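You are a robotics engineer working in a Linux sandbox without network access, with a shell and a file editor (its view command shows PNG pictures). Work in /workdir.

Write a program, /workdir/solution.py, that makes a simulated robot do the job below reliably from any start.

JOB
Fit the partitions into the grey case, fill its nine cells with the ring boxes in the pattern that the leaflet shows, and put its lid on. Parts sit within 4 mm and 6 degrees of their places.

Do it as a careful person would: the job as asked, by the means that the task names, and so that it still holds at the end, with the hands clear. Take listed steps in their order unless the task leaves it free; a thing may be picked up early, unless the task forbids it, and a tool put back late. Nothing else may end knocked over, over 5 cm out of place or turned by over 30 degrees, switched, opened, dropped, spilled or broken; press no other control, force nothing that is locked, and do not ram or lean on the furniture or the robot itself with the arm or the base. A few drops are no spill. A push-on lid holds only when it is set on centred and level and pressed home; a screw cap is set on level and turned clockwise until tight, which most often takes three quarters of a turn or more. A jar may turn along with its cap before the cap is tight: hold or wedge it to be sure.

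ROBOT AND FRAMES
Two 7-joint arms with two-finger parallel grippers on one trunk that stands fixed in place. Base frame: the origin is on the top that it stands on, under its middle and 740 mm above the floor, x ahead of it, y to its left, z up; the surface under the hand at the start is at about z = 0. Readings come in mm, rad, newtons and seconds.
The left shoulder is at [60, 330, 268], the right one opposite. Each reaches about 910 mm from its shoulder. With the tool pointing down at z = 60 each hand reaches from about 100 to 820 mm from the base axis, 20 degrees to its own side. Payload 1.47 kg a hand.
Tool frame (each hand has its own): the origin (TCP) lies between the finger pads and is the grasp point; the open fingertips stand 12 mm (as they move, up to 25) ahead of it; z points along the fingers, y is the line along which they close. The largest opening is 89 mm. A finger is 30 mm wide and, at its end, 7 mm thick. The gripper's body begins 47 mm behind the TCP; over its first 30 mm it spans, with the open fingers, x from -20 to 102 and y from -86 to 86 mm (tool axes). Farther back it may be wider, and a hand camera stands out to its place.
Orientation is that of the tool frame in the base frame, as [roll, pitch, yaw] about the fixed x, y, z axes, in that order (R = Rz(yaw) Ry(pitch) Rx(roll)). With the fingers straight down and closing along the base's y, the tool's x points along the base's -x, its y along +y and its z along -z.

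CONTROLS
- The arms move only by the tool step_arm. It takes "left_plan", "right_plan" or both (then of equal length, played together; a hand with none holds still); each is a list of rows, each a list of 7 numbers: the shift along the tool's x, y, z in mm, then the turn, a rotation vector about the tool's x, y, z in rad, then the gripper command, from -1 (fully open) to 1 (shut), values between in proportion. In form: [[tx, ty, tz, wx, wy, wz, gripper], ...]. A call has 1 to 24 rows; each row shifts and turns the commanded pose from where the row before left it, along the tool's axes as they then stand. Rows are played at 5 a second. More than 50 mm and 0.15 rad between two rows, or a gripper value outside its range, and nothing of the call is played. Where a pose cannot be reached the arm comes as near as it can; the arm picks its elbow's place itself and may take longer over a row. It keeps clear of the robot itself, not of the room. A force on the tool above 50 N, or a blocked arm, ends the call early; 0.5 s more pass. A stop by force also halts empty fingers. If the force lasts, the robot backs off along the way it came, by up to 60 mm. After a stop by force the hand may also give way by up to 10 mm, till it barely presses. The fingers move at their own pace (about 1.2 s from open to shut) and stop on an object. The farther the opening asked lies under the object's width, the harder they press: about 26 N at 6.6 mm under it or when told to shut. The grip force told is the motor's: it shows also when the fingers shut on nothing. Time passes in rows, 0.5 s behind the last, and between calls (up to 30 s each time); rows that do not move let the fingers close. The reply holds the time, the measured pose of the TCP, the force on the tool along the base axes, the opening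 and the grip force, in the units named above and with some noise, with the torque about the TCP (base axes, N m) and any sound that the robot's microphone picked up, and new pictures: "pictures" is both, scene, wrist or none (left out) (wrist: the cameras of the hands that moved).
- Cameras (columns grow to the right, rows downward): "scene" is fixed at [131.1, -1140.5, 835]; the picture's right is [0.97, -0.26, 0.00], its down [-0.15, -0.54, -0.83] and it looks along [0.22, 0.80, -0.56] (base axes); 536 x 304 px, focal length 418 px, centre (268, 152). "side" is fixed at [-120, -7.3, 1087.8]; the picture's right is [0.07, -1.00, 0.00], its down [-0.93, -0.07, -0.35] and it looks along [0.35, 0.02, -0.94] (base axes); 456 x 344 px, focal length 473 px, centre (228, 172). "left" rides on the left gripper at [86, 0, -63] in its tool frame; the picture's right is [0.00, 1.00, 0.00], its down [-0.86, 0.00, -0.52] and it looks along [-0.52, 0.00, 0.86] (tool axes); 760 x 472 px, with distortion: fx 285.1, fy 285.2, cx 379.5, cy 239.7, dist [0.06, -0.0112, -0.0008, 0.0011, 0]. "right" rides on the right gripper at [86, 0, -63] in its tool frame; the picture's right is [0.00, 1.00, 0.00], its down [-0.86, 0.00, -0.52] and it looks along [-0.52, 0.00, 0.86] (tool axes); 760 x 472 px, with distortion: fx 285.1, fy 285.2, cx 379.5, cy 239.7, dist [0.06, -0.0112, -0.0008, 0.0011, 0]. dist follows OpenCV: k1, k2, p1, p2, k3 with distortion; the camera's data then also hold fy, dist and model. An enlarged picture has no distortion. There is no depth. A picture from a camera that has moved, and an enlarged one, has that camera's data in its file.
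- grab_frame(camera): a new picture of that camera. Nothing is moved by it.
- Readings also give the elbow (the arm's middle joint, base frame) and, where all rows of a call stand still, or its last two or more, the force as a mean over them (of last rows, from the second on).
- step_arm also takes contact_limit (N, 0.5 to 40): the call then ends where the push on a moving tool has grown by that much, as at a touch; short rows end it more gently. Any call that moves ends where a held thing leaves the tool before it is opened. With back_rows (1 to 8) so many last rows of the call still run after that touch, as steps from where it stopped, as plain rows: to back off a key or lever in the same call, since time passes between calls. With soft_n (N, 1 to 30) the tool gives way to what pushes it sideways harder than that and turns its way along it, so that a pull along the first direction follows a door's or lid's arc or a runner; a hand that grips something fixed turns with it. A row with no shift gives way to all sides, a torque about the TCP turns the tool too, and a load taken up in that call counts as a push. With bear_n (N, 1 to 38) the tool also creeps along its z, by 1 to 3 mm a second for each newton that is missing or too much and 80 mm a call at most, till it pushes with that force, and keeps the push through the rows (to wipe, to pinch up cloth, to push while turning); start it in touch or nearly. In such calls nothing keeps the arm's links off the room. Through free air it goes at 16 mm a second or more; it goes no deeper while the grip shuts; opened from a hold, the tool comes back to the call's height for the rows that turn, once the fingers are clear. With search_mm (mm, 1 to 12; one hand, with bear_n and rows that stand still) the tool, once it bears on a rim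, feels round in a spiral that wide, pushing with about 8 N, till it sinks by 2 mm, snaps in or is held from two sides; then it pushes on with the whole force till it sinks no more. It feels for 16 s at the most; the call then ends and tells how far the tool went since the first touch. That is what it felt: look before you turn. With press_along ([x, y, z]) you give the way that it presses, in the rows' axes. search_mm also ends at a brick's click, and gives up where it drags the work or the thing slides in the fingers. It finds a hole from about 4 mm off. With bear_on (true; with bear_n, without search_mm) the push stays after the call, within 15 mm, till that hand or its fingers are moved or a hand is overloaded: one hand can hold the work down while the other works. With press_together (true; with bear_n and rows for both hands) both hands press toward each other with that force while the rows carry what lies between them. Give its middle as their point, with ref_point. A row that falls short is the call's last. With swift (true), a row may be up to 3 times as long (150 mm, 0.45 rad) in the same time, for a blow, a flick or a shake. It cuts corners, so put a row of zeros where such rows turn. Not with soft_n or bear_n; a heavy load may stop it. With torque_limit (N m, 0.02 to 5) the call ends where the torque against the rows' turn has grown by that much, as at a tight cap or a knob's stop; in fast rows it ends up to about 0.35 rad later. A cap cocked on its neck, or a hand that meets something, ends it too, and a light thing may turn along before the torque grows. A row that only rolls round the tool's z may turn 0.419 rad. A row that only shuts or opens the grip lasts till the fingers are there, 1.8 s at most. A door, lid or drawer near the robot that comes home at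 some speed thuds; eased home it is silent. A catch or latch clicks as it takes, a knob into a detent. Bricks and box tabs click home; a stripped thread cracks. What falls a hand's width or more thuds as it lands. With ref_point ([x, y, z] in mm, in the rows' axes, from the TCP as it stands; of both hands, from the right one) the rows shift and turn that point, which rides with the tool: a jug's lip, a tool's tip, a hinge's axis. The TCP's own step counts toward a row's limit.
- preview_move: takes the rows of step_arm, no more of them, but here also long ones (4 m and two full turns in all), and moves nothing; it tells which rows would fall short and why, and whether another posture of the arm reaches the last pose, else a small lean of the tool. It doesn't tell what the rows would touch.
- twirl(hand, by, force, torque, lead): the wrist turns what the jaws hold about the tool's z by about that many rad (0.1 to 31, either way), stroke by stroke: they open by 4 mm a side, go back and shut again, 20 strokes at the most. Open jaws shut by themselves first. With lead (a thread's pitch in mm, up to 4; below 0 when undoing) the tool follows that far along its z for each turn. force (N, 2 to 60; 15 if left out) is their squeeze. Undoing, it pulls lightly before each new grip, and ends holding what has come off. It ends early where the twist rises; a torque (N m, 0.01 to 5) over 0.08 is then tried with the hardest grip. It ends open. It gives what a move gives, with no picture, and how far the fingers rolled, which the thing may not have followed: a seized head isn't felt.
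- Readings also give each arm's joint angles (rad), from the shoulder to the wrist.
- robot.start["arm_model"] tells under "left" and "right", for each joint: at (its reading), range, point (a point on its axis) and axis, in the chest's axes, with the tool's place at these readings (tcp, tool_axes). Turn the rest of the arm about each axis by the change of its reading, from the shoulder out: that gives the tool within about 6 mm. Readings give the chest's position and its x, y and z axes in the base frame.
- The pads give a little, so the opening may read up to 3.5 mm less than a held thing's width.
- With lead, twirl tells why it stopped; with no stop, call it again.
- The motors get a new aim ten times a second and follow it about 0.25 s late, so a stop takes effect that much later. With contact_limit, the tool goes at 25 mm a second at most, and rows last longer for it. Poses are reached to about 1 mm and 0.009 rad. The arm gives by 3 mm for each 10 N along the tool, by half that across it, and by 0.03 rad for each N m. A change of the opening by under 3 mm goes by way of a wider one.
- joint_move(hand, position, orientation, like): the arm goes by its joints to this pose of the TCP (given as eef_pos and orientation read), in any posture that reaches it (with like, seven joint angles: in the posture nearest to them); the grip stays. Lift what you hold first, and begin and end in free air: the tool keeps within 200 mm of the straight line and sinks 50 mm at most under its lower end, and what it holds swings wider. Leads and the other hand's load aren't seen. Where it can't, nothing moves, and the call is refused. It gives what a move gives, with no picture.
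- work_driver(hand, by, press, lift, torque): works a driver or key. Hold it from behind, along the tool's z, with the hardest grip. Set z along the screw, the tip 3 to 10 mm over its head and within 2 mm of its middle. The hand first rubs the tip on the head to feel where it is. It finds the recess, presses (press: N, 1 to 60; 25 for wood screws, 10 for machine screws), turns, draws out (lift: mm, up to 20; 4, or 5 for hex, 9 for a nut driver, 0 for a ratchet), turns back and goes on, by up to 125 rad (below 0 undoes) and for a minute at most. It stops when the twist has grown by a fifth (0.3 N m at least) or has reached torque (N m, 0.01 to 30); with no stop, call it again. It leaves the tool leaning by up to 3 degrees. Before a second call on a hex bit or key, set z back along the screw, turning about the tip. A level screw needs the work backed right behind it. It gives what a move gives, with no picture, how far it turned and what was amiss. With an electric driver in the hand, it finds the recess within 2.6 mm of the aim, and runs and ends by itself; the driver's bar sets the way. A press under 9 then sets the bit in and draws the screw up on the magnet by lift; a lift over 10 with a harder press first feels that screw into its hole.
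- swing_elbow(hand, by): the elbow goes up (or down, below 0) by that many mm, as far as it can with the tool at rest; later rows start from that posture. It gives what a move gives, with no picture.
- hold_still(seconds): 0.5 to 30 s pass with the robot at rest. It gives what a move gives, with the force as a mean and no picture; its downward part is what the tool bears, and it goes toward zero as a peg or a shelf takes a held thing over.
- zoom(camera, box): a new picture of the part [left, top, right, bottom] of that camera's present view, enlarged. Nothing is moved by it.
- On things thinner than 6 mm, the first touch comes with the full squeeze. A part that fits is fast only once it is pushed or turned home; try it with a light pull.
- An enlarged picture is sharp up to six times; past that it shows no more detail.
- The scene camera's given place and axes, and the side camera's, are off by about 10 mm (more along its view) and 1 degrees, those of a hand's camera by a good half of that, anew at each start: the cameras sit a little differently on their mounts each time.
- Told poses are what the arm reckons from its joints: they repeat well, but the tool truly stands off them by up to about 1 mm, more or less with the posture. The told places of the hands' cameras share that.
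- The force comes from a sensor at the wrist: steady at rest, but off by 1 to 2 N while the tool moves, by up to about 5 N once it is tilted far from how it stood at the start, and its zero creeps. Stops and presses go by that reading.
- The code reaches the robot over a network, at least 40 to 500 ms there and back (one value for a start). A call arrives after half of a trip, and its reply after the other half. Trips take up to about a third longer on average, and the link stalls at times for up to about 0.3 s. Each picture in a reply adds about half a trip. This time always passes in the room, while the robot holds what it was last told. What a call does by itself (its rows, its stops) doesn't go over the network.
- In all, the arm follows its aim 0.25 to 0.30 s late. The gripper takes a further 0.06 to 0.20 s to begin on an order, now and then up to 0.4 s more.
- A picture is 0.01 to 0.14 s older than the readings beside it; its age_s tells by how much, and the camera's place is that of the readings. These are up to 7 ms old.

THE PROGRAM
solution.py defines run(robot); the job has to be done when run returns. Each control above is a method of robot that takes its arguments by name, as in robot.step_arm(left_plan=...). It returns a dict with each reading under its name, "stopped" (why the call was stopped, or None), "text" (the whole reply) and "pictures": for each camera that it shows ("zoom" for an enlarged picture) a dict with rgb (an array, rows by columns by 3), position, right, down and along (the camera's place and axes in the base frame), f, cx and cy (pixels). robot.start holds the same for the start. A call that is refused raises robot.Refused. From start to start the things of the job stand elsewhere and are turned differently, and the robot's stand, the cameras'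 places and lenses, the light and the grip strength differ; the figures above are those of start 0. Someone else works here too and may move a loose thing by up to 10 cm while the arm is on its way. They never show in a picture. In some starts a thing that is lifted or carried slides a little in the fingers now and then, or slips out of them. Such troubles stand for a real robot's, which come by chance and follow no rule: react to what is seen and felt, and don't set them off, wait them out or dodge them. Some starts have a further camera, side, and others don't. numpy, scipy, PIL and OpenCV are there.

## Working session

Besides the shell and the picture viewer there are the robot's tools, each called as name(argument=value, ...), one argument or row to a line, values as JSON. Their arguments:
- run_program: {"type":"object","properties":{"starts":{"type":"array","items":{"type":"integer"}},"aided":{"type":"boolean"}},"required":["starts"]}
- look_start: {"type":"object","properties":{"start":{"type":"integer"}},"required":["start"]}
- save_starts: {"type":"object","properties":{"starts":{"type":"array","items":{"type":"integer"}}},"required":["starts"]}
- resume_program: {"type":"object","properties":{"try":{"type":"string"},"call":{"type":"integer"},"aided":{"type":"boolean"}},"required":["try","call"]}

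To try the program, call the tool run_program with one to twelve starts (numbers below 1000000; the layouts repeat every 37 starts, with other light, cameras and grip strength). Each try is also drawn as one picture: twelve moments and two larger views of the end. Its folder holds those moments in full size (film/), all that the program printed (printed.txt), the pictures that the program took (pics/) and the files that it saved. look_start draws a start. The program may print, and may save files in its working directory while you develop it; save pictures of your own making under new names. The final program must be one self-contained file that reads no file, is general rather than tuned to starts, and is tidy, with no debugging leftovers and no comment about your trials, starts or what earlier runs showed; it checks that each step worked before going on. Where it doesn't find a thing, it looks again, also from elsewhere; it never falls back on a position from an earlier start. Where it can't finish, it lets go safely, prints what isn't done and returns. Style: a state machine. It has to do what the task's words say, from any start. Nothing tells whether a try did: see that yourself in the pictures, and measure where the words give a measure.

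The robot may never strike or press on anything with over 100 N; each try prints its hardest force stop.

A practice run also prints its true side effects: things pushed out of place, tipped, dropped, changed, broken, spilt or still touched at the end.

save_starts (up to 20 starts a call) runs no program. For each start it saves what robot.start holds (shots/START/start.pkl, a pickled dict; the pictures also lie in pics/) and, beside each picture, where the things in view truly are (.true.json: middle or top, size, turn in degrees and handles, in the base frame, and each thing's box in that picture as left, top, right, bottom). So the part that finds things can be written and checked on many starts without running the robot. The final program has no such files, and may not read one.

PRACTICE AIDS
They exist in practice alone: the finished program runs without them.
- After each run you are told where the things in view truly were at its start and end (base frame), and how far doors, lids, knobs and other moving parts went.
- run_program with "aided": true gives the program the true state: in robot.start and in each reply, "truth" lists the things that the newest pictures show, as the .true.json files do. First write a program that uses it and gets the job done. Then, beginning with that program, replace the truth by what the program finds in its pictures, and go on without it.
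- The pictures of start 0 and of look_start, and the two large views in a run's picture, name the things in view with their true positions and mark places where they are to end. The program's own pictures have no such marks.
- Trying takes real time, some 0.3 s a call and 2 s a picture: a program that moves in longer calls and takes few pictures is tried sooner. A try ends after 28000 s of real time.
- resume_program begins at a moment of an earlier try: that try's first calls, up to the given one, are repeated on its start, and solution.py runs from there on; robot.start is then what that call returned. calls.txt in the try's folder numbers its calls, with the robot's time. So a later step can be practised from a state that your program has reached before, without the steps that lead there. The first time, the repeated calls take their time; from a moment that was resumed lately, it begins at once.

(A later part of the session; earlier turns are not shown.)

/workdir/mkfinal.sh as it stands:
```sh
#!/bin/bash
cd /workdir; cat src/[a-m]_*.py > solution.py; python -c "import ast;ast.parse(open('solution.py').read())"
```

```bash
cd /workdir && ./mkfinal.sh && cp -r src tmp/src_v25 && cp solution.py tmp/solution_v25.py && grep -c "DEV TAIL" solution.py; python -m pyflakes solution.py 2>&1 | head; python -c "print([s%37 for s in (555016,61001,702345,88898,340017,129870,950505,413579,246810,99997,675309,505050)])"
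```

```text
0
python3.13: No module named pyflakes
[16, 25, 11, 24, 24, 0, 12, 30, 20, 23, 22, 0]
```

run_program(
  starts=[555016,61001,702345,88898,340017,129870,950505,413579,246810,99997,675309,505050],
)

```text
start 555016: the program ran to its end; ended at 573 s after 285 calls; force stops 0; side effects: none; picture: runs/065_start555016/film.png
truly, at the start (base frame, mm): long partition middle [179.0, -365.0, 17.0], turned -90.0 degrees; short partition middle [247.0, -365.0, 17.0], turned -90.0 degrees; long partition middle [213.0, -365.0, 17.0], turned -90.0 degrees; short partition middle [281.0, -365.0, 17.0], turned -90.0 degrees; red ring box middle [118.0, 99.0, 20.0], turned -8.0 degrees; green ring box middle [437.0, 303.0, 20.0], turned 65.0 degrees; blue ring box middle [238.0, 343.0, 20.0], turned -35.0 degrees; cream ring box middle [212.0, 47.0, 20.0], turned 4.0 degrees; yellow ring box middle [39.0, 195.0, 20.0], turned 1.0 degrees; cream ring box middle [406.0, 207.0, 20.0], turned 15.0 degrees; blue ring box middle [142.0, -84.0, 20.0], turned 87.0 degrees; green ring box middle [345.0, 80.0, 20.0], turned -13.0 degrees; red ring box middle [425.0, 64.0, 20.0], turned 14.0 degrees; window lid middle [496.0, -436.0, 24.0], turned 173.0 degrees; case leaflet middle [580.0, -26.0, 133.0], turned -90.0 degrees; trade case middle [315.0, -110.0, 13.0], turned -90.0 degrees
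truly, at the end (base frame, mm): long partition middle [288.0, -110.0, 14.0], turned 90.0 degrees; short partition middle [315.0, -144.0, 14.0], turned -180.0 degrees; long partition middle [343.0, -110.0, 14.0], turned 90.0 degrees; short partition middle [315.0, -76.0, 14.0], turned 0.0 degrees; red ring box middle [259.0, -42.0, 23.0], turned -90.0 degrees; green ring box middle [259.0, -108.0, 23.0], turned -90.0 degrees; blue ring box middle [259.0, -178.0, 23.0], turned -90.0 degrees; cream ring box middle [315.0, -177.0, 23.0], turned -90.0 degrees; yellow ring box middle [316.0, -110.0, 23.0], turned 90.0 degrees; cream ring box middle [316.0, -41.0, 23.0], turned -90.0 degrees; blue ring box middle [373.0, -42.0, 23.0], turned 90.0 degrees; green ring box middle [371.0, -111.0, 23.0], turned -90.0 degrees; red ring box middle [371.0, -176.0, 23.0], turned 90.0 degrees; window lid middle [315.0, -111.0, 41.0], turned -90.0 degrees
The case is packed and its lid is on.

start 61001: the program ran to its end; ended at 517 s after 280 calls; force stops 0; side effects: none; picture: runs/065_start61001/film.png
truly, at the start (base frame, mm): long partition middle [229.0, -315.0, 17.0], turned -90.0 degrees; short partition middle [297.0, -315.0, 17.0], turned -90.0 degrees; long partition middle [263.0, -315.0, 17.0], turned -90.0 degrees; short partition middle [331.0, -315.0, 17.0], turned -90.0 degrees; red ring box middle [484.0, 379.0, 20.0], turned -78.0 degrees; green ring box middle [327.0, 351.0, 20.0], turned 15.0 degrees; blue ring box middle [150.0, -83.0, 20.0], turned 142.0 degrees; cream ring box middle [228.0, 174.0, 20.0], turned -20.0 degrees; yellow ring box middle [352.0, 265.0, 20.0], turned -11.0 degrees; cream ring box middle [456.0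, 238.0, 20.0], turned 36.0 degrees; blue ring box middle [315.0, 156.0, 20.0], turned 36.0 degrees; green ring box middle [432.0, 124.0, 20.0], turned 136.0 degrees; red ring box middle [233.0, 352.0, 20.0], turned 127.0 degrees; window lid middle [516.0, -365.0, 24.0], turned -6.0 degrees; case leaflet middle [624.0, 20.0, 133.0], turned -90.0 degrees; trade case middle [365.0, -60.0, 13.0], turned -90.0 degrees
truly, at the end (base frame, mm): long partition middle [337.0, -61.0, 14.0], turned -90.0 degrees; short partition middle [364.0, -27.0, 14.0], turned 0.0 degrees; long partition middle [393.0, -60.0, 14.0], turned -90.0 degrees; short partition middle [365.0, -95.0, 14.0], turned 0.0 degrees; red ring box middle [422.0, -129.0, 23.0], turned -90.0 degrees; green ring box middle [309.0, -61.0, 23.0], turned -90.0 degrees; blue ring box middle [423.0, 8.0, 23.0], turned 90.0 degrees; cream ring box middle [365.0, -128.0, 23.0], turned -90.0 degrees; yellow ring box middle [365.0, -61.0, 23.0], turned -90.0 degrees; cream ring box middle [366.0, 6.0, 23.0], turned 90.0 degrees; blue ring box middle [309.0, -128.0, 23.0], turned -90.0 degrees; green ring box middle [422.0, -60.0, 23.0], turned 90.0 degrees; red ring box middle [310.0, 9.0, 23.0], turned 90.0 degrees; window lid middle [365.0, -60.0, 41.0], turned 90.0 degrees
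The case is packed and its lid is on.

start 702345: the program ran to its end; ended at 425 s after 263 calls; force stops 0; side effects: none; picture: runs/065_start702345/film.png
truly, at the start (base frame, mm): long partition middle [229.0, -315.0, 17.0], turned -90.0 degrees; short partition middle [297.0, -315.0, 17.0], turned -90.0 degrees; long partition middle [263.0, -315.0, 17.0], turned -90.0 degrees; short partition middle [331.0, -315.0, 17.0], turned -90.0 degrees; red ring box middle [150.0, 155.0, 20.0], turned -176.0 degrees; green ring box middle [195.0, 64.0, 20.0], turned -72.0 degrees; blue ring box middle [457.0, 319.0, 20.0], turned 113.0 degrees; cream ring box middle [305.0, 339.0, 20.0], turned 132.0 degrees; yellow ring box middle [294.0, 181.0, 20.0], turned 58.0 degrees; cream ring box middle [425.0, 175.0, 20.0], turned 78.0 degrees; blue ring box middle [203.0, 315.0, 20.0], turned 16.0 degrees; green ring box middle [153.0, -27.0, 20.0], turned -55.0 degrees; red ring box middle [273.0, 98.0, 20.0], turned 145.0 degrees; window lid middle [510.0, -353.0, 24.0], turned -149.0 degrees; trade case middle [365.0, -60.0, 13.0], turned -90.0 degrees; case leaflet middle [625.0, 16.0, 133.0], turned -88.0 degrees
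truly, at the end (base frame, mm): long partition middle [337.0, -60.0, 14.0], turned -90.0 degrees; short partition middle [365.0, -27.0, 14.0], turned 0.0 degrees; long partition middle [393.0, -60.0, 14.0], turned -90.0 degrees; short partition middle [364.0, -95.0, 14.0], turned 0.0 degrees; red ring box middle [310.0, 9.0, 23.0], turned 90.0 degrees; green ring box middle [310.0, -60.0, 23.0], turned -90.0 degrees; blue ring box middle [421.0, 8.0, 23.0], turned 90.0 degrees; cream ring box middle [367.0, -128.0, 23.0], turned 90.0 degrees; yellow ring box middle [367.0, -61.0, 23.0], turned 90.0 degrees; cream ring box middle [366.0, 7.0, 23.0], turned 90.0 degrees; blue ring box middle [310.0, -128.0, 23.0], turned -90.0 degrees; green ring box middle [422.0, -60.0, 23.0], turned -90.0 degrees; red ring box middle [422.0, -129.0, 23.0], turned 90.0 degrees; window lid middle [366.0, -61.0, 41.0], turned -90.0 degrees
The case is packed and its lid is on.

start 88898: the program ran to its end; ended at 522 s after 263 calls; force stops 0; side effects: none; picture: runs/065_start88898/film.png
truly, at the start (base frame, mm): long partition middle [179.0, -315.0, 17.0], turned -90.0 degrees; short partition middle [247.0, -315.0, 17.0], turned -90.0 degrees; long partition middle [213.0, -315.0, 17.0], turned -90.0 degrees; short partition middle [281.0, -315.0, 17.0], turned -90.0 degrees; red ring box middle [353.0, 174.0, 20.0], turned 170.0 degrees; green ring box middle [110.0, 228.0, 20.0], turned -145.0 degrees; blue ring box middle [132.0, -151.0, 20.0], turned -170.0 degrees; cream ring box middle [402.0, 356.0, 20.0], turned 130.0 degrees; yellow ring box middle [394.0, 104.0, 20.0], turned 28.0 degrees; cream ring box middle [262.0, 284.0, 20.0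], turned -2.0 degrees; blue ring box middle [266.0, 384.0, 20.0], turned -21.0 degrees; green ring box middle [143.0, -58.0, 20.0], turned 39.0 degrees; red ring box middle [229.0, 130.0, 20.0], turned 125.0 degrees; window lid middle [454.0, -333.0, 24.0], turned -162.0 degrees; case leaflet middle [565.0, 78.0, 133.0], turned -89.0 degrees; trade case middle [315.0, -60.0, 13.0], turned -90.0 degrees
truly, at the end (base frame, mm): long partition middle [287.0, -60.0, 14.0], turned 90.0 degrees; short partition middle [315.0, -95.0, 14.0], turned 0.0 degrees; long partition middle [343.0, -60.0, 14.0], turned -90.0 degrees; short partition middle [315.0, -26.0, 14.0], turned 0.0 degrees; red ring box middle [373.0, -128.0, 23.0], turned 90.0 degrees; green ring box middle [259.0, -61.0, 23.0], turned -90.0 degrees; blue ring box middle [372.0, 7.0, 23.0], turned -90.0 degrees; cream ring box middle [316.0, 7.0, 23.0], turned 90.0 degrees; yellow ring box middle [316.0, -61.0, 23.0], turned 90.0 degrees; cream ring box middle [316.0, -128.0, 23.0], turned -90.0 degrees; blue ring box middle [259.0, -128.0, 23.0], turned -90.0 degrees; green ring box middle [372.0, -61.0, 23.0], turned 90.0 degrees; red ring box middle [260.0, 8.0, 23.0], turned 90.0 degrees; window lid middle [316.0, -60.0, 41.0], turned -90.0 degrees
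approach: the lid is not where it was
The case is packed and its lid is on.

start 340017: the program ran to its end; ended at 527 s after 294 calls; force stops 0; side effects: none; picture: runs/065_start340017/film.png
truly, at the start (base frame, mm): long partition middle [179.0, -315.0, 17.0], turned -90.0 degrees; short partition middle [247.0, -315.0, 17.0], turned -90.0 degrees; long partition middle [213.0, -315.0, 17.0], turned -90.0 degrees; short partition middle [281.0, -315.0, 17.0], turned -90.0 degrees; red ring box middle [353.0, 174.0, 20.0], turned 170.0 degrees; green ring box middle [110.0, 228.0, 20.0], turned -145.0 degrees; blue ring box middle [132.0, -151.0, 20.0], turned -170.0 degrees; cream ring box middle [402.0, 356.0, 20.0], turned 130.0 degrees; yellow ring box middle [394.0, 104.0, 20.0], turned 28.0 degrees; cream ring box middle [262.0, 284.0, 20.0], turned -2.0 degrees; blue ring box middle [266.0, 384.0, 20.0], turned -21.0 degrees; green ring box middle [143.0, -58.0, 20.0], turned 39.0 degrees; red ring box middle [229.0, 130.0, 20.0], turned 125.0 degrees; window lid middle [454.0, -333.0, 24.0], turned -162.0 degrees; case leaflet middle [565.0, 78.0, 133.0], turned -89.0 degrees; keeper disc middle [395.0, -565.0, 8.0], turned -90.0 degrees
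truly, at the end (base frame, mm): long partition middle [287.0, -61.0, 14.0], turned 90.0 degrees; short partition middle [314.0, -95.0, 14.0], turned 0.0 degrees; long partition middle [343.0, -61.0, 14.0], turned -90.0 degrees; short partition middle [315.0, -27.0, 14.0], turned 0.0 degrees; red ring box middle [371.0, -128.0, 23.0], turned 90.0 degrees; green ring box middle [259.0, -61.0, 23.0], turned -90.0 degrees; blue ring box middle [372.0, 7.0, 23.0], turned -90.0 degrees; cream ring box middle [316.0, 8.0, 23.0], turned 90.0 degrees; yellow ring box middle [315.0, -60.0, 23.0], turned 90.0 degrees; cream ring box middle [316.0, -128.0, 23.0], turned -90.0 degrees; blue ring box middle [259.0, -129.0, 23.0], turned -90.0 degrees; green ring box middle [372.0, -61.0, 23.0], turned 90.0 degrees; red ring box middle [259.0, 7.0, 23.0], turned 90.0 degrees; window lid middle [315.0, -60.0, 41.0], turned -90.0 degrees
carry: stopped (right hand): the held thing left the tool; the commanded pose is now the measured one
approach: the red ring box or its neighbour stands otherwise than was thought
grasp: the lid is not between the fingers
The case is packed and its lid is on.

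start 129870: the program ran to its end; ended at 472 s after 268 calls; force stops 0; side effects: none; picture: runs/065_start129870/film.png
truly, at the start (base frame, mm): long partition middle [229.0, -265.0, 17.0], turned -90.0 degrees; short partition middle [297.0, -265.0, 17.0], turned -90.0 degrees; long partition middle [263.0, -265.0, 17.0], turned -90.0 degrees; short partition middle [331.0, -265.0, 17.0], turned -90.0 degrees; red ring box middle [192.0, 100.0, 20.0], turned 158.0 degrees; green ring box middle [206.0, 306.0, 20.0], turned 88.0 degrees; blue ring box middle [192.0, 10.0, 20.0], turned 109.0 degrees; cream ring box middle [381.0, 315.0, 20.0], turned -24.0 degrees; yellow ring box middle [405.0, 183.0, 20.0], turned -91.0 degrees; cream ring box middle [503.0, 338.0, 20.0], turned -121.0 degrees; blue ring box middle [161.0, 209.0, 20.0], turned -24.0 degrees; green ring box middle [187.0, -70.0, 20.0], turned -120.0 degrees; red ring box middle [336.0, 399.0, 20.0], turned -38.0 degrees; window lid middle [498.0, -299.0, 24.0], turned 5.0 degrees; case leaflet middle [578.0, 46.0, 133.0], turned -89.0 degrees; trade case middle [365.0, -10.0, 13.0], turned -90.0 degrees
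truly, at the end (base frame, mm): long partition middle [337.0, -11.0, 14.0], turned -90.0 degrees; short partition middle [364.0, 23.0, 14.0], turned 0.0 degrees; long partition middle [393.0, -11.0, 14.0], turned -90.0 degrees; short partition middle [364.0, -45.0, 14.0], turned 0.0 degrees; red ring box middle [422.0, -79.0, 23.0], turned 90.0 degrees; green ring box middle [309.0, -12.0, 23.0], turned 90.0 degrees; blue ring box middle [309.0, -79.0, 23.0], turned 90.0 degrees; cream ring box middle [365.0, -79.0, 23.0], turned -90.0 degrees; yellow ring box middle [366.0, -11.0, 23.0], turned -90.0 degrees; cream ring box middle [365.0, 58.0, 23.0], turned -90.0 degrees; blue ring box middle [421.0, 58.0, 23.0], turned -90.0 degrees; green ring box middle [422.0, -10.0, 23.0], turned -90.0 degrees; red ring box middle [309.0, 57.0, 23.0], turned -90.0 degrees; window lid middle [365.0, -11.0, 41.0], turned 90.0 degrees
reach: the blue ring box is no longer between the fingers
approach: the blue ring box is not where it was
reach: the green ring box is no longer between the fingers
The case is packed and its lid is on.

start 950505: the program ran to its end; ended at 357 s after 97 calls; force stops 0; side effects: none; picture: runs/065_start950505/film.png
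truly, at the start (base frame, mm): long partition middle [229.0, -365.0, 17.0], turned -90.0 degrees; short partition middle [297.0, -365.0, 17.0], turned -90.0 degrees; long partition middle [263.0, -365.0, 17.0], turned -90.0 degrees; short partition middle [330.0, -357.0, 17.0], turned -90.0 degrees; red ring box middle [224.0, 170.0, 20.0], turned 179.0 degrees; green ring box middle [440.0, 251.0, 20.0], turned -159.0 degrees; blue ring box middle [265.0, 52.0, 20.0], turned -164.0 degrees; cream ring box middle [356.0, 181.0, 20.0], turned -145.0 degrees; yellow ring box middle [345.0, 95.0, 20.0], turned 8.0 degrees; cream ring box middle [121.0, 243.0, 20.0], turned -179.0 degrees; blue ring box middle [122.0, -44.0, 20.0], turned -61.0 degrees; green ring box middle [206.0, -146.0, 20.0], turned -134.0 degrees; red ring box middle [399.0, 326.0, 20.0], turned 81.0 degrees; window lid middle [530.0, -424.0, 24.0], turned -63.0 degrees; case leaflet middle [588.0, -36.0, 133.0], turned -84.0 degrees; trade case middle [365.0, -110.0, 13.0], turned -90.0 degrees
truly, at the end (base frame, mm): long partition middle [229.0, -365.0, 17.0], turned -90.0 degrees; short partition middle [297.0, -365.0, 17.0], turned -90.0 degrees; long partition middle [263.0, -365.0, 17.0], turned -90.0 degrees; short partition middle [330.0, -357.0, 17.0], turned -90.0 degrees; red ring box middle [224.0, 170.0, 20.0], turned 179.0 degrees; green ring box middle [440.0, 251.0, 20.0], turned -159.0 degrees; blue ring box middle [265.0, 52.0, 20.0], turned -164.0 degrees; cream ring box middle [356.0, 181.0, 20.0], turned -145.0 degrees; yellow ring box middle [345.0, 95.0, 20.0], turned 8.0 degrees; cream ring box middle [121.0, 243.0, 20.0], turned -179.0 degrees; blue ring box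 middle [122.0, -44.0, 20.0], turned -61.0 degrees; green ring box middle [206.0, -146.0, 20.0], turned -134.0 degrees; red ring box middle [399.0, 326.0, 20.0], turned 81.0 degrees; window lid middle [530.0, -424.0, 24.0], turned -63.0 degrees
read_leaflet: more views of the leaflet were needed
read_leaflet: more views of the leaflet were needed
read_leaflet: more views of the leaflet were needed
read_leaflet: more views of the leaflet were needed
read_leaflet: more views of the leaflet were needed
read_leaflet: more views of the leaflet were needed
read_leaflet: more views of the leaflet were needed
read_leaflet: more views of the leaflet were needed
read_leaflet: more views of the leaflet were needed
The leaflet could not be read.
Not done: the whole job

start 413579: the program ran to its end; ended at 477 s after 273 calls; force stops 0; side effects: none; picture: runs/065_start413579/film.png
truly, at the start (base frame, mm): long partition middle [179.0, -315.0, 17.0], turned -90.0 degrees; short partition middle [247.0, -315.0, 17.0], turned -90.0 degrees; long partition middle [213.0, -315.0, 17.0], turned -90.0 degrees; short partition middle [281.0, -315.0, 17.0], turned -90.0 degrees; red ring box middle [273.0, 293.0, 20.0], turned 25.0 degrees; green ring box middle [386.0, 422.0, 20.0], turned -28.0 degrees; blue ring box middle [312.0, 189.0, 20.0], turned -108.0 degrees; cream ring box middle [231.0, 126.0, 20.0], turned -169.0 degrees; yellow ring box middle [127.0, 190.0, 20.0], turned 126.0 degrees; cream ring box middle [412.0, 152.0, 20.0], turned 161.0 degrees; blue ring box middle [133.0, -3.0, 20.0], turned -66.0 degrees; green ring box middle [78.0, -169.0, 20.0], turned -177.0 degrees; red ring box middle [174.0, 305.0, 20.0], turned -161.0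 degrees; window lid middle [463.0, -345.0, 24.0], turned -149.0 degrees; case leaflet middle [571.0, 52.0, 133.0], turned -93.0 degrees; trade case middle [315.0, -60.0, 13.0], turned -90.0 degrees
truly, at the end (base frame, mm): long partition middle [287.0, -60.0, 14.0], turned 90.0 degrees; short partition middle [315.0, -94.0, 14.0], turned 0.0 degrees; long partition middle [343.0, -60.0, 14.0], turned -90.0 degrees; short partition middle [316.0, -25.0, 14.0], turned 0.0 degrees; red ring box middle [371.0, -128.0, 23.0], turned -90.0 degrees; green ring box middle [260.0, -60.0, 23.0], turned -90.0 degrees; blue ring box middle [372.0, 8.0, 23.0], turned -90.0 degrees; cream ring box middle [316.0, 10.0, 23.0], turned 90.0 degrees; yellow ring box middle [316.0, -59.0, 23.0], turned 90.0 degrees; cream ring box middle [316.0, -128.0, 23.0], turned 90.0 degrees; blue ring box middle [259.0, -128.0, 23.0], turned -90.0 degrees; green ring box middle [373.0, -60.0, 23.0], turned -90.0 degrees; red ring box middle [260.0, 9.0, 23.0], turned -90.0 degrees; window lid middle [316.0, -59.0, 41.0], turned -90.0 degrees
reach: the red ring box is no longer between the fingers
approach: the red ring box is not where it was
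The case is packed and its lid is on.

start 246810: the program ran to its end; ended at 526 s after 257 calls; force stops 0; side effects: none; picture: runs/065_start246810/film.png
truly, at the start (base frame, mm): long partition middle [179.0, 135.0, 17.0], turned -90.0 degrees; short partition middle [247.0, 135.0, 17.0], turned -90.0 degrees; long partition middle [213.0, 135.0, 17.0], turned -90.0 degrees; short partition middle [281.0, 135.0, 17.0], turned -90.0 degrees; red ring box middle [17.0, 454.0, 20.0], turned -81.0 degrees; green ring box middle [430.0, 774.0, 20.0], turned -115.0 degrees; blue ring box middle [218.0, 570.0, 20.0], turned 73.0 degrees; cream ring box middle [399.0, 693.0, 20.0], turned -61.0 degrees; yellow ring box middle [367.0, 600.0, 20.0], turned -72.0 degrees; cream ring box middle [148.0, 792.0, 20.0], turned 178.0 degrees; blue ring box middle [111.0, 466.0, 20.0], turned -121.0 degrees; green ring box middle [210.0, 691.0, 20.0], turned -165.0 degrees; red ring box middle [18.0, 602.0, 20.0], turned 38.0 degrees; window lid middle [455.0, 69.0, 24.0], turned -153.0 degrees; keeper disc middle [395.0, -115.0, 8.0], turned -90.0 degrees; reel platter middle [290.0, -115.0, 12.0], turned -90.0 degrees
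truly, at the end (base frame, mm): long partition middle [287.0, 391.0, 14.0], turned 90.0 degrees; short partition middle [316.0, 357.0, 14.0], turned 0.0 degrees; long partition middle [344.0, 391.0, 14.0], turned -90.0 degrees; short partition middle [316.0, 425.0, 14.0], turned 0.0 degrees; red ring box middle [261.0, 459.0, 23.0], turned -90.0 degrees; green ring box middle [260.0, 392.0, 23.0], turned -90.0 degrees; blue ring box middle [373.0, 459.0, 23.0], turned 90.0 degrees; cream ring box middle [317.0, 460.0, 23.0], turned -90.0 degrees; yellow ring box middle [317.0, 392.0, 23.0], turned -90.0 degrees; cream ring box middle [317.0, 324.0, 23.0], turned 90.0 degrees; blue ring box middle [260.0, 325.0, 23.0], turned 90.0 degrees; green ring box middle [372.0, 392.0, 23.0], turned 90.0 degrees; red ring box middle [373.0, 323.0, 23.0], turned -90.0 degrees; window lid middle [317.0, 391.0, 41.0], turned -90.0 degrees; tape feed leaflet middle [589.0, -330.0, 133.0], turned -90.0 degrees; case leaflet middle [573.0, 488.0, 133.0], turned -89.0 degrees
The case is packed and its lid is on.

start 99997: the program ran to its end; ended at 575 s after 307 calls; force stops 0; side effects: none; picture: runs/065_start99997/film.png
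truly, at the start (base frame, mm): long partition middle [229.0, -215.0, 17.0], turned -90.0 degrees; short partition middle [297.0, -215.0, 17.0], turned -90.0 degrees; long partition middle [263.0, -215.0, 17.0], turned -90.0 degrees; short partition middle [331.0, -215.0, 17.0], turned -90.0 degrees; red ring box middle [56.0, 125.0, 20.0], turned -127.0 degrees; green ring box middle [460.0, 346.0, 20.0], turned 175.0 degrees; blue ring box middle [346.0, 388.0, 20.0], turned 53.0 degrees; cream ring box middle [264.0, 279.0, 20.0], turned -107.0 degrees; yellow ring box middle [211.0, 43.0, 20.0], turned 70.0 degrees; cream ring box middle [400.0, 268.0, 20.0], turned 79.0 degrees; blue ring box middle [512.0, 417.0, 20.0], turned -155.0 degrees; green ring box middle [377.0, 188.0, 20.0], turned 31.0 degrees; red ring box middle [186.0, 443.0, 20.0], turned -37.0 degrees; window lid middle [539.0, -252.0, 24.0], turned 69.0 degrees; case leaflet middle [624.0, 120.0, 133.0], turned -90.0 degrees; trade case middle [365.0, 40.0, 13.0], turned -90.0 degrees
truly, at the end (base frame, mm): long partition middle [393.0, 41.0, 14.0], turned -90.0 degrees; short partition middle [365.0, 75.0, 14.0], turned 0.0 degrees; long partition middle [337.0, 41.0, 14.0], turned -90.0 degrees; short partition middle [365.0, 7.0, 14.0], turned 0.0 degrees; red ring box middle [423.0, -27.0, 23.0], turned -90.0 degrees; green ring box middle [309.0, 41.0, 23.0], turned 90.0 degrees; blue ring box middle [309.0, -27.0, 23.0], turned -90.0 degrees; cream ring box middle [364.0, 109.0, 23.0], turned -90.0 degrees; yellow ring box middle [366.0, 41.0, 23.0], turned 90.0 degrees; cream ring box middle [366.0, -27.0, 23.0], turned 90.0 degrees; blue ring box middle [422.0, 109.0, 23.0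], turned 90.0 degrees; green ring box middle [422.0, 40.0, 23.0], turned 90.0 degrees; red ring box middle [309.0, 110.0, 23.0], turned -90.0 degrees; window lid middle [366.0, 42.0, 41.0], turned 90.0 degrees
grasp: the long partition is not between the fingers
verify: the long partition does not sit right
The case is packed and its lid is on.

start 675309: the program ran to its end; ended at 465 s after 269 calls; force stops 0; side effects: none; picture: runs/065_start675309/film.png
truly, at the start (base frame, mm): long partition middle [229.0, -315.0, 17.0], turned -90.0 degrees; short partition middle [297.0, -315.0, 17.0], turned -90.0 degrees; long partition middle [263.0, -315.0, 17.0], turned -90.0 degrees; short partition middle [331.0, -315.0, 17.0], turned -90.0 degrees; red ring box middle [248.0, 264.0, 20.0], turned 0.0 degrees; green ring box middle [439.0, 108.0, 20.0], turned 99.0 degrees; blue ring box middle [613.0, 300.0, 20.0], turned 83.0 degrees; cream ring box middle [262.0, 115.0, 20.0], turned 95.0 degrees; yellow ring box middle [416.0, 351.0, 20.0], turned 26.0 degrees; cream ring box middle [126.0, 166.0, 20.0], turned 113.0 degrees; blue ring box middle [200.0, -89.0, 20.0], turned 69.0 degrees; green ring box middle [112.0, 46.0, 20.0], turned 73.0 degrees; red ring box middle [267.0, 411.0, 20.0], turned -112.0 degrees; window lid middle [557.0, -371.0, 24.0], turned 138.0 degrees; trade case middle [365.0, -60.0, 13.0], turned -90.0 degrees; case leaflet middle [616.0, 23.0, 133.0], turned -91.0 degrees
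truly, at the end (base frame, mm): long partition middle [337.0, -61.0, 14.0], turned -90.0 degrees; short partition middle [364.0, -27.0, 14.0], turned 0.0 degrees; long partition middle [393.0, -61.0, 14.0], turned -90.0 degrees; short partition middle [365.0, -95.0, 14.0], turned 0.0 degrees; red ring box middle [422.0, -129.0, 23.0], turned -90.0 degrees; green ring box middle [421.0, -61.0, 23.0], turned 90.0 degrees; blue ring box middle [309.0, -131.0, 23.0], turned -90.0 degrees; cream ring box middle [365.0, 7.0, 23.0], turned 90.0 degrees; yellow ring box middle [365.0, -61.0, 23.0], turned 90.0 degrees; cream ring box middle [365.0, -129.0, 23.0], turned 90.0 degrees; blue ring box middle [422.0, 7.0, 23.0], turned 90.0 degrees; green ring box middle [308.0, -61.0, 23.0], turned 90.0 degrees; red ring box middle [308.0, 7.0, 23.0], turned -90.0 degrees; window lid middle [366.0, -62.0, 41.0], turned -90.0 degrees
The case is packed and its lid is on.

start 505050: the program ran to its end; ended at 436 s after 254 calls; force stops 0; side effects: none; picture: runs/065_start505050/film.png
truly, at the start (base frame, mm): long partition middle [229.0, -265.0, 17.0], turned -90.0 degrees; short partition middle [297.0, -265.0, 17.0], turned -90.0 degrees; long partition middle [263.0, -265.0, 17.0], turned -90.0 degrees; short partition middle [331.0, -265.0, 17.0], turned -90.0 degrees; red ring box middle [192.0, 100.0, 20.0], turned 158.0 degrees; green ring box middle [206.0, 307.0, 20.0], turned 88.0 degrees; blue ring box middle [192.0, 10.0, 20.0], turned 109.0 degrees; cream ring box middle [381.0, 315.0, 20.0], turned -24.0 degrees; yellow ring box middle [405.0, 183.0, 20.0], turned -91.0 degrees; cream ring box middle [503.0, 338.0, 20.0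], turned -121.0 degrees; blue ring box middle [161.0, 209.0, 20.0], turned -24.0 degrees; green ring box middle [187.0, -70.0, 20.0], turned -120.0 degrees; red ring box middle [335.0, 399.0, 20.0], turned -38.0 degrees; window lid middle [498.0, -299.0, 24.0], turned 5.0 degrees; case leaflet middle [578.0, 47.0, 133.0], turned -89.0 degrees; trade case middle [365.0, -10.0, 13.0], turned -90.0 degrees
truly, at the end (base frame, mm): long partition middle [337.0, -11.0, 14.0], turned -90.0 degrees; short partition middle [364.0, 23.0, 14.0], turned 0.0 degrees; long partition middle [393.0, -10.0, 14.0], turned -90.0 degrees; short partition middle [364.0, -45.0, 14.0], turned 0.0 degrees; red ring box middle [308.0, 58.0, 23.0], turned 90.0 degrees; green ring box middle [310.0, -11.0, 23.0], turned 90.0 degrees; blue ring box middle [421.0, 57.0, 23.0], turned 90.0 degrees; cream ring box middle [366.0, -79.0, 23.0], turned -90.0 degrees; yellow ring box middle [364.0, -10.0, 23.0], turned -90.0 degrees; cream ring box middle [365.0, 58.0, 23.0], turned -90.0 degrees; blue ring box middle [309.0, -79.0, 23.0], turned -90.0 degrees; green ring box middle [421.0, -11.0, 23.0], turned -90.0 degrees; red ring box middle [422.0, -78.0, 23.0], turned -90.0 degrees; window lid middle [365.0, -11.0, 41.0], turned 90.0 degrees
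The case is packed and its lid is on.
```

```bash
cd /workdir && ls runs/065_start950505 runs/065_start950505/pics && cat runs/065_start950505/printed.txt && cat runs/065_start950505/calls.txt | head -60; grep -n "leaflet" src/*.py
```

```text
runs/065_start950505:
calls.txt
film
film.png
pics
printed.txt
solution.py

runs/065_start950505/pics:
000_left.json
000_left.png
000_right.json
000_right.png
000_scene.json
000_scene.png
000_side.json
000_side.png
006_right.json
006_right.png
009_right.json
009_right.png
012_right.json
012_right.png
015_right.json
015_right.png
019_left.json
019_left.png
022_left.json
022_left.png
024_left.json
024_left.png
028_left.json
028_left.png
031_left.json
031_left.png
033_left.json
033_left.png
036_left.json
036_left.png
039_left.json
039_left.png
043_right.json
043_right.png
046_right.json
046_right.png
049_right.json
049_right.png
051_right.json
051_right.png
055_right.json
055_right.png
057_right.json
057_right.png
060_right.json
060_right.png
062_right.json
062_right.png
066_left.json
066_left.png
068_left.json
068_left.png
071_left.json
071_left.png
074_left.json
074_left.png
077_left.json
077_left.png
079_left.json
079_left.png
081_left.json
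081_left.png
084_left.json
084_left.png
088_right.json
088_right.png
090_right.json
090_right.png
093_right.json
093_right.png
095_right.json
095_right.png
098_right.json
098_right.png
100_right.json
100_right.png
102_right.json
102_right.png
105_right.json
105_right.png
109_left.json
109_left.png
111_left.json
111_left.png
113_left.json
113_left.png
116_left.json
116_left.png
119_left.json
119_left.png
121_left.json
121_left.png
123_left.json
123_left.png
125_left.json
125_left.png
read_leaflet: more views of the leaflet were needed
read_leaflet: more views of the leaflet were needed
read_leaflet: more views of the leaflet were needed
read_leaflet: more views of the leaflet were needed
read_leaflet: more views of the leaflet were needed
read_leaflet: more views of the leaflet were needed
read_leaflet: more views of the leaflet were needed
read_leaflet: more views of the leaflet were needed
read_leaflet: more views of the leaflet were needed
The leaflet could not be read.
Not done: the whole job
1 4.0 s joint_move
2 5.5 s joint_move
3 8.2 s joint_move
4 9.7 s joint_move
5 10.2 s grab_frame
6 12.9 s joint_move
7 13.5 s grab_frame
8 20.8 s joint_move
9 21.3 s grab_frame
10 26.2 s joint_move
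11 26.7 s grab_frame
12 37.4 s joint_move
13 40.7 s joint_move
14 41.2 s grab_frame
15 44.2 s joint_move
16 44.7 s grab_frame
17 48.7 s joint_move
18 49.3 s grab_frame
19 54.5 s joint_move
20 55.0 s grab_frame
21 71.2 s joint_move
22 71.6 s grab_frame
23 73.9 s joint_move
24 74.4 s grab_frame
25 77.8 s joint_move
26 78.3 s grab_frame
27 83.3 s joint_move
28 83.8 s grab_frame
29 93.9 s joint_move
30 96.4 s joint_move
31 97.0 s grab_frame
32 99.0 s joint_move
33 99.6 s grab_frame
34 106.2 s joint_move
35 106.7 s grab_frame
36 111.7 s joint_move
37 112.1 s grab_frame
38 121.5 s joint_move
39 122.0 s grab_frame
40 124.9 s joint_move
41 125.5 s grab_frame
42 132.8 s joint_move
43 133.3 s grab_frame
44 138.2 s joint_move
45 138.7 s grab_frame
46 149.2 s joint_move
47 152.8 s joint_move
48 153.3 s grab_frame
49 156.8 s joint_move
50 157.5 s grab_frame
51 160.8 s joint_move
52 161.3 s grab_frame
53 166.3 s joint_move
54 166.9 s grab_frame
55 183.2 s joint_move
56 183.9 s grab_frame
57 186.7 s joint_move
58 187.3 s grab_frame
59 191.1 s joint_move
60 191.6 s grab_frame
src/c_room.py:89:    """The room that one arm has: walls, the rest of the robot, leaflet stands and low things."""
src/e_parts.py:60:    """The leaflet's steps: long partitions, short partitions, the three rows, the lid."""
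src/e_parts.py:157:        self.leaflet = None
src/e_parts.py:169:    def leaflet_blocks(self):
src/e_parts.py:171:        return [] if self.leaflet is None else [(self.leaflet @ pose(matrix=rot((0, LEAFLET_LEAN, 0))) @ pose(slab * (1, 0, 1)), slab)]
src/e_parts.py:174:        """Blocks for the leaflet, and for whatever may stand in the neighbouring workplace beyond the fence."""
src/e_parts.py:176:            return self.leaflet_blocks()
src/e_parts.py:177:        return self.leaflet_blocks() + [(pose((self.case[0, 3] + 610, self.fence - 500, 0)), np.array([500, 500, LEAFLET_TOP]))]
src/f_plan.py:169:        if (best[0] > 7 * abs(lean) + 1 and not hidden(eye, point[None], table.leaflet_blocks())[0]
src/g_view.py:11:# The tints in which the leaflet prints the boxes.
src/i_see.py:6:# The leaflet's figure of the packed case from above, measured up the page and to the left from the middle of its foot.
src/i_see.py:30:    Only wide areas count, since the leaflet has small green prints."""
src/i_see.py:75:def find_leaflet(view, far_wall):
src/i_see.py:76:    """The foot of the leaflet's stand, as (score, pose): bare table in front and at both sides, paper behind."""
src/i_see.py:87:def read_pattern(view, leaflet):
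src/i_see.py:88:    """The colours of the cells in the leaflet's figure; None unless all of them are in plain view."""
src/i_see.py:89:    sheet, page = Sheet(FIGURE_MIDDLE, 80, 1.5), leaflet @ pose(matrix=rot((0, LEAFLET_LEAN - math.pi / 2, 0)))
src/l_survey.py:42:    return [part for part in found if not hidden(view.eye, raised(part.pose, part.half[2])[None, :3, 3], table.leaflet_blocks())[0]]
src/l_survey.py:63:        clear &= ~hidden(view.eye, points.reshape(-1, 3), self.table.leaflet_blocks()).reshape(clear.shape)
src/m_job.py:20:        self.room_views, self.leaflet_views = [], []
src/m_job.py:112:        """Finds the walls and the leaflet; views of a calibrated camera count for more."""
src/m_job.py:116:        feet = [(*find_leaflet(view, self.table.reach[0]), less) for view, less in zip(self.room_views, doubt)]
src/m_job.py:117:        self.table.leaflet = max(feet, key=lambda foot: foot[0] * (1 - 0.15 * foot[2]))[1]
src/m_job.py:263:                    self.leaflet_views += views
src/m_job.py:270:        return self.read_leaflet
src/m_job.py:272:    def read_leaflet(self):
src/m_job.py:273:        """The leaflet stands behind the case. Its pattern counts as read when most views agree on it, two at least."""
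src/m_job.py:274:        leaflet = self.table.leaflet
src/m_job.py:275:        patterns = [] if leaflet is None else list(filter(None, (read_pattern(view, leaflet) for view in self.leaflet_views)))
src/m_job.py:281:            print("The leaflet could not be read.")
src/m_job.py:286:        self.leaflet_views += views
src/m_job.py:287:        raise Trouble("more views of the leaflet were needed")
src/m_job.py:319:        """Plans the next part in the leaflet's order. One that has gone astray comes first, one that makes trouble waits."""
src/m_job.py:601:            return self.read_leaflet if self.calibrated else self.calibrate if self.survey else self.find_case
```

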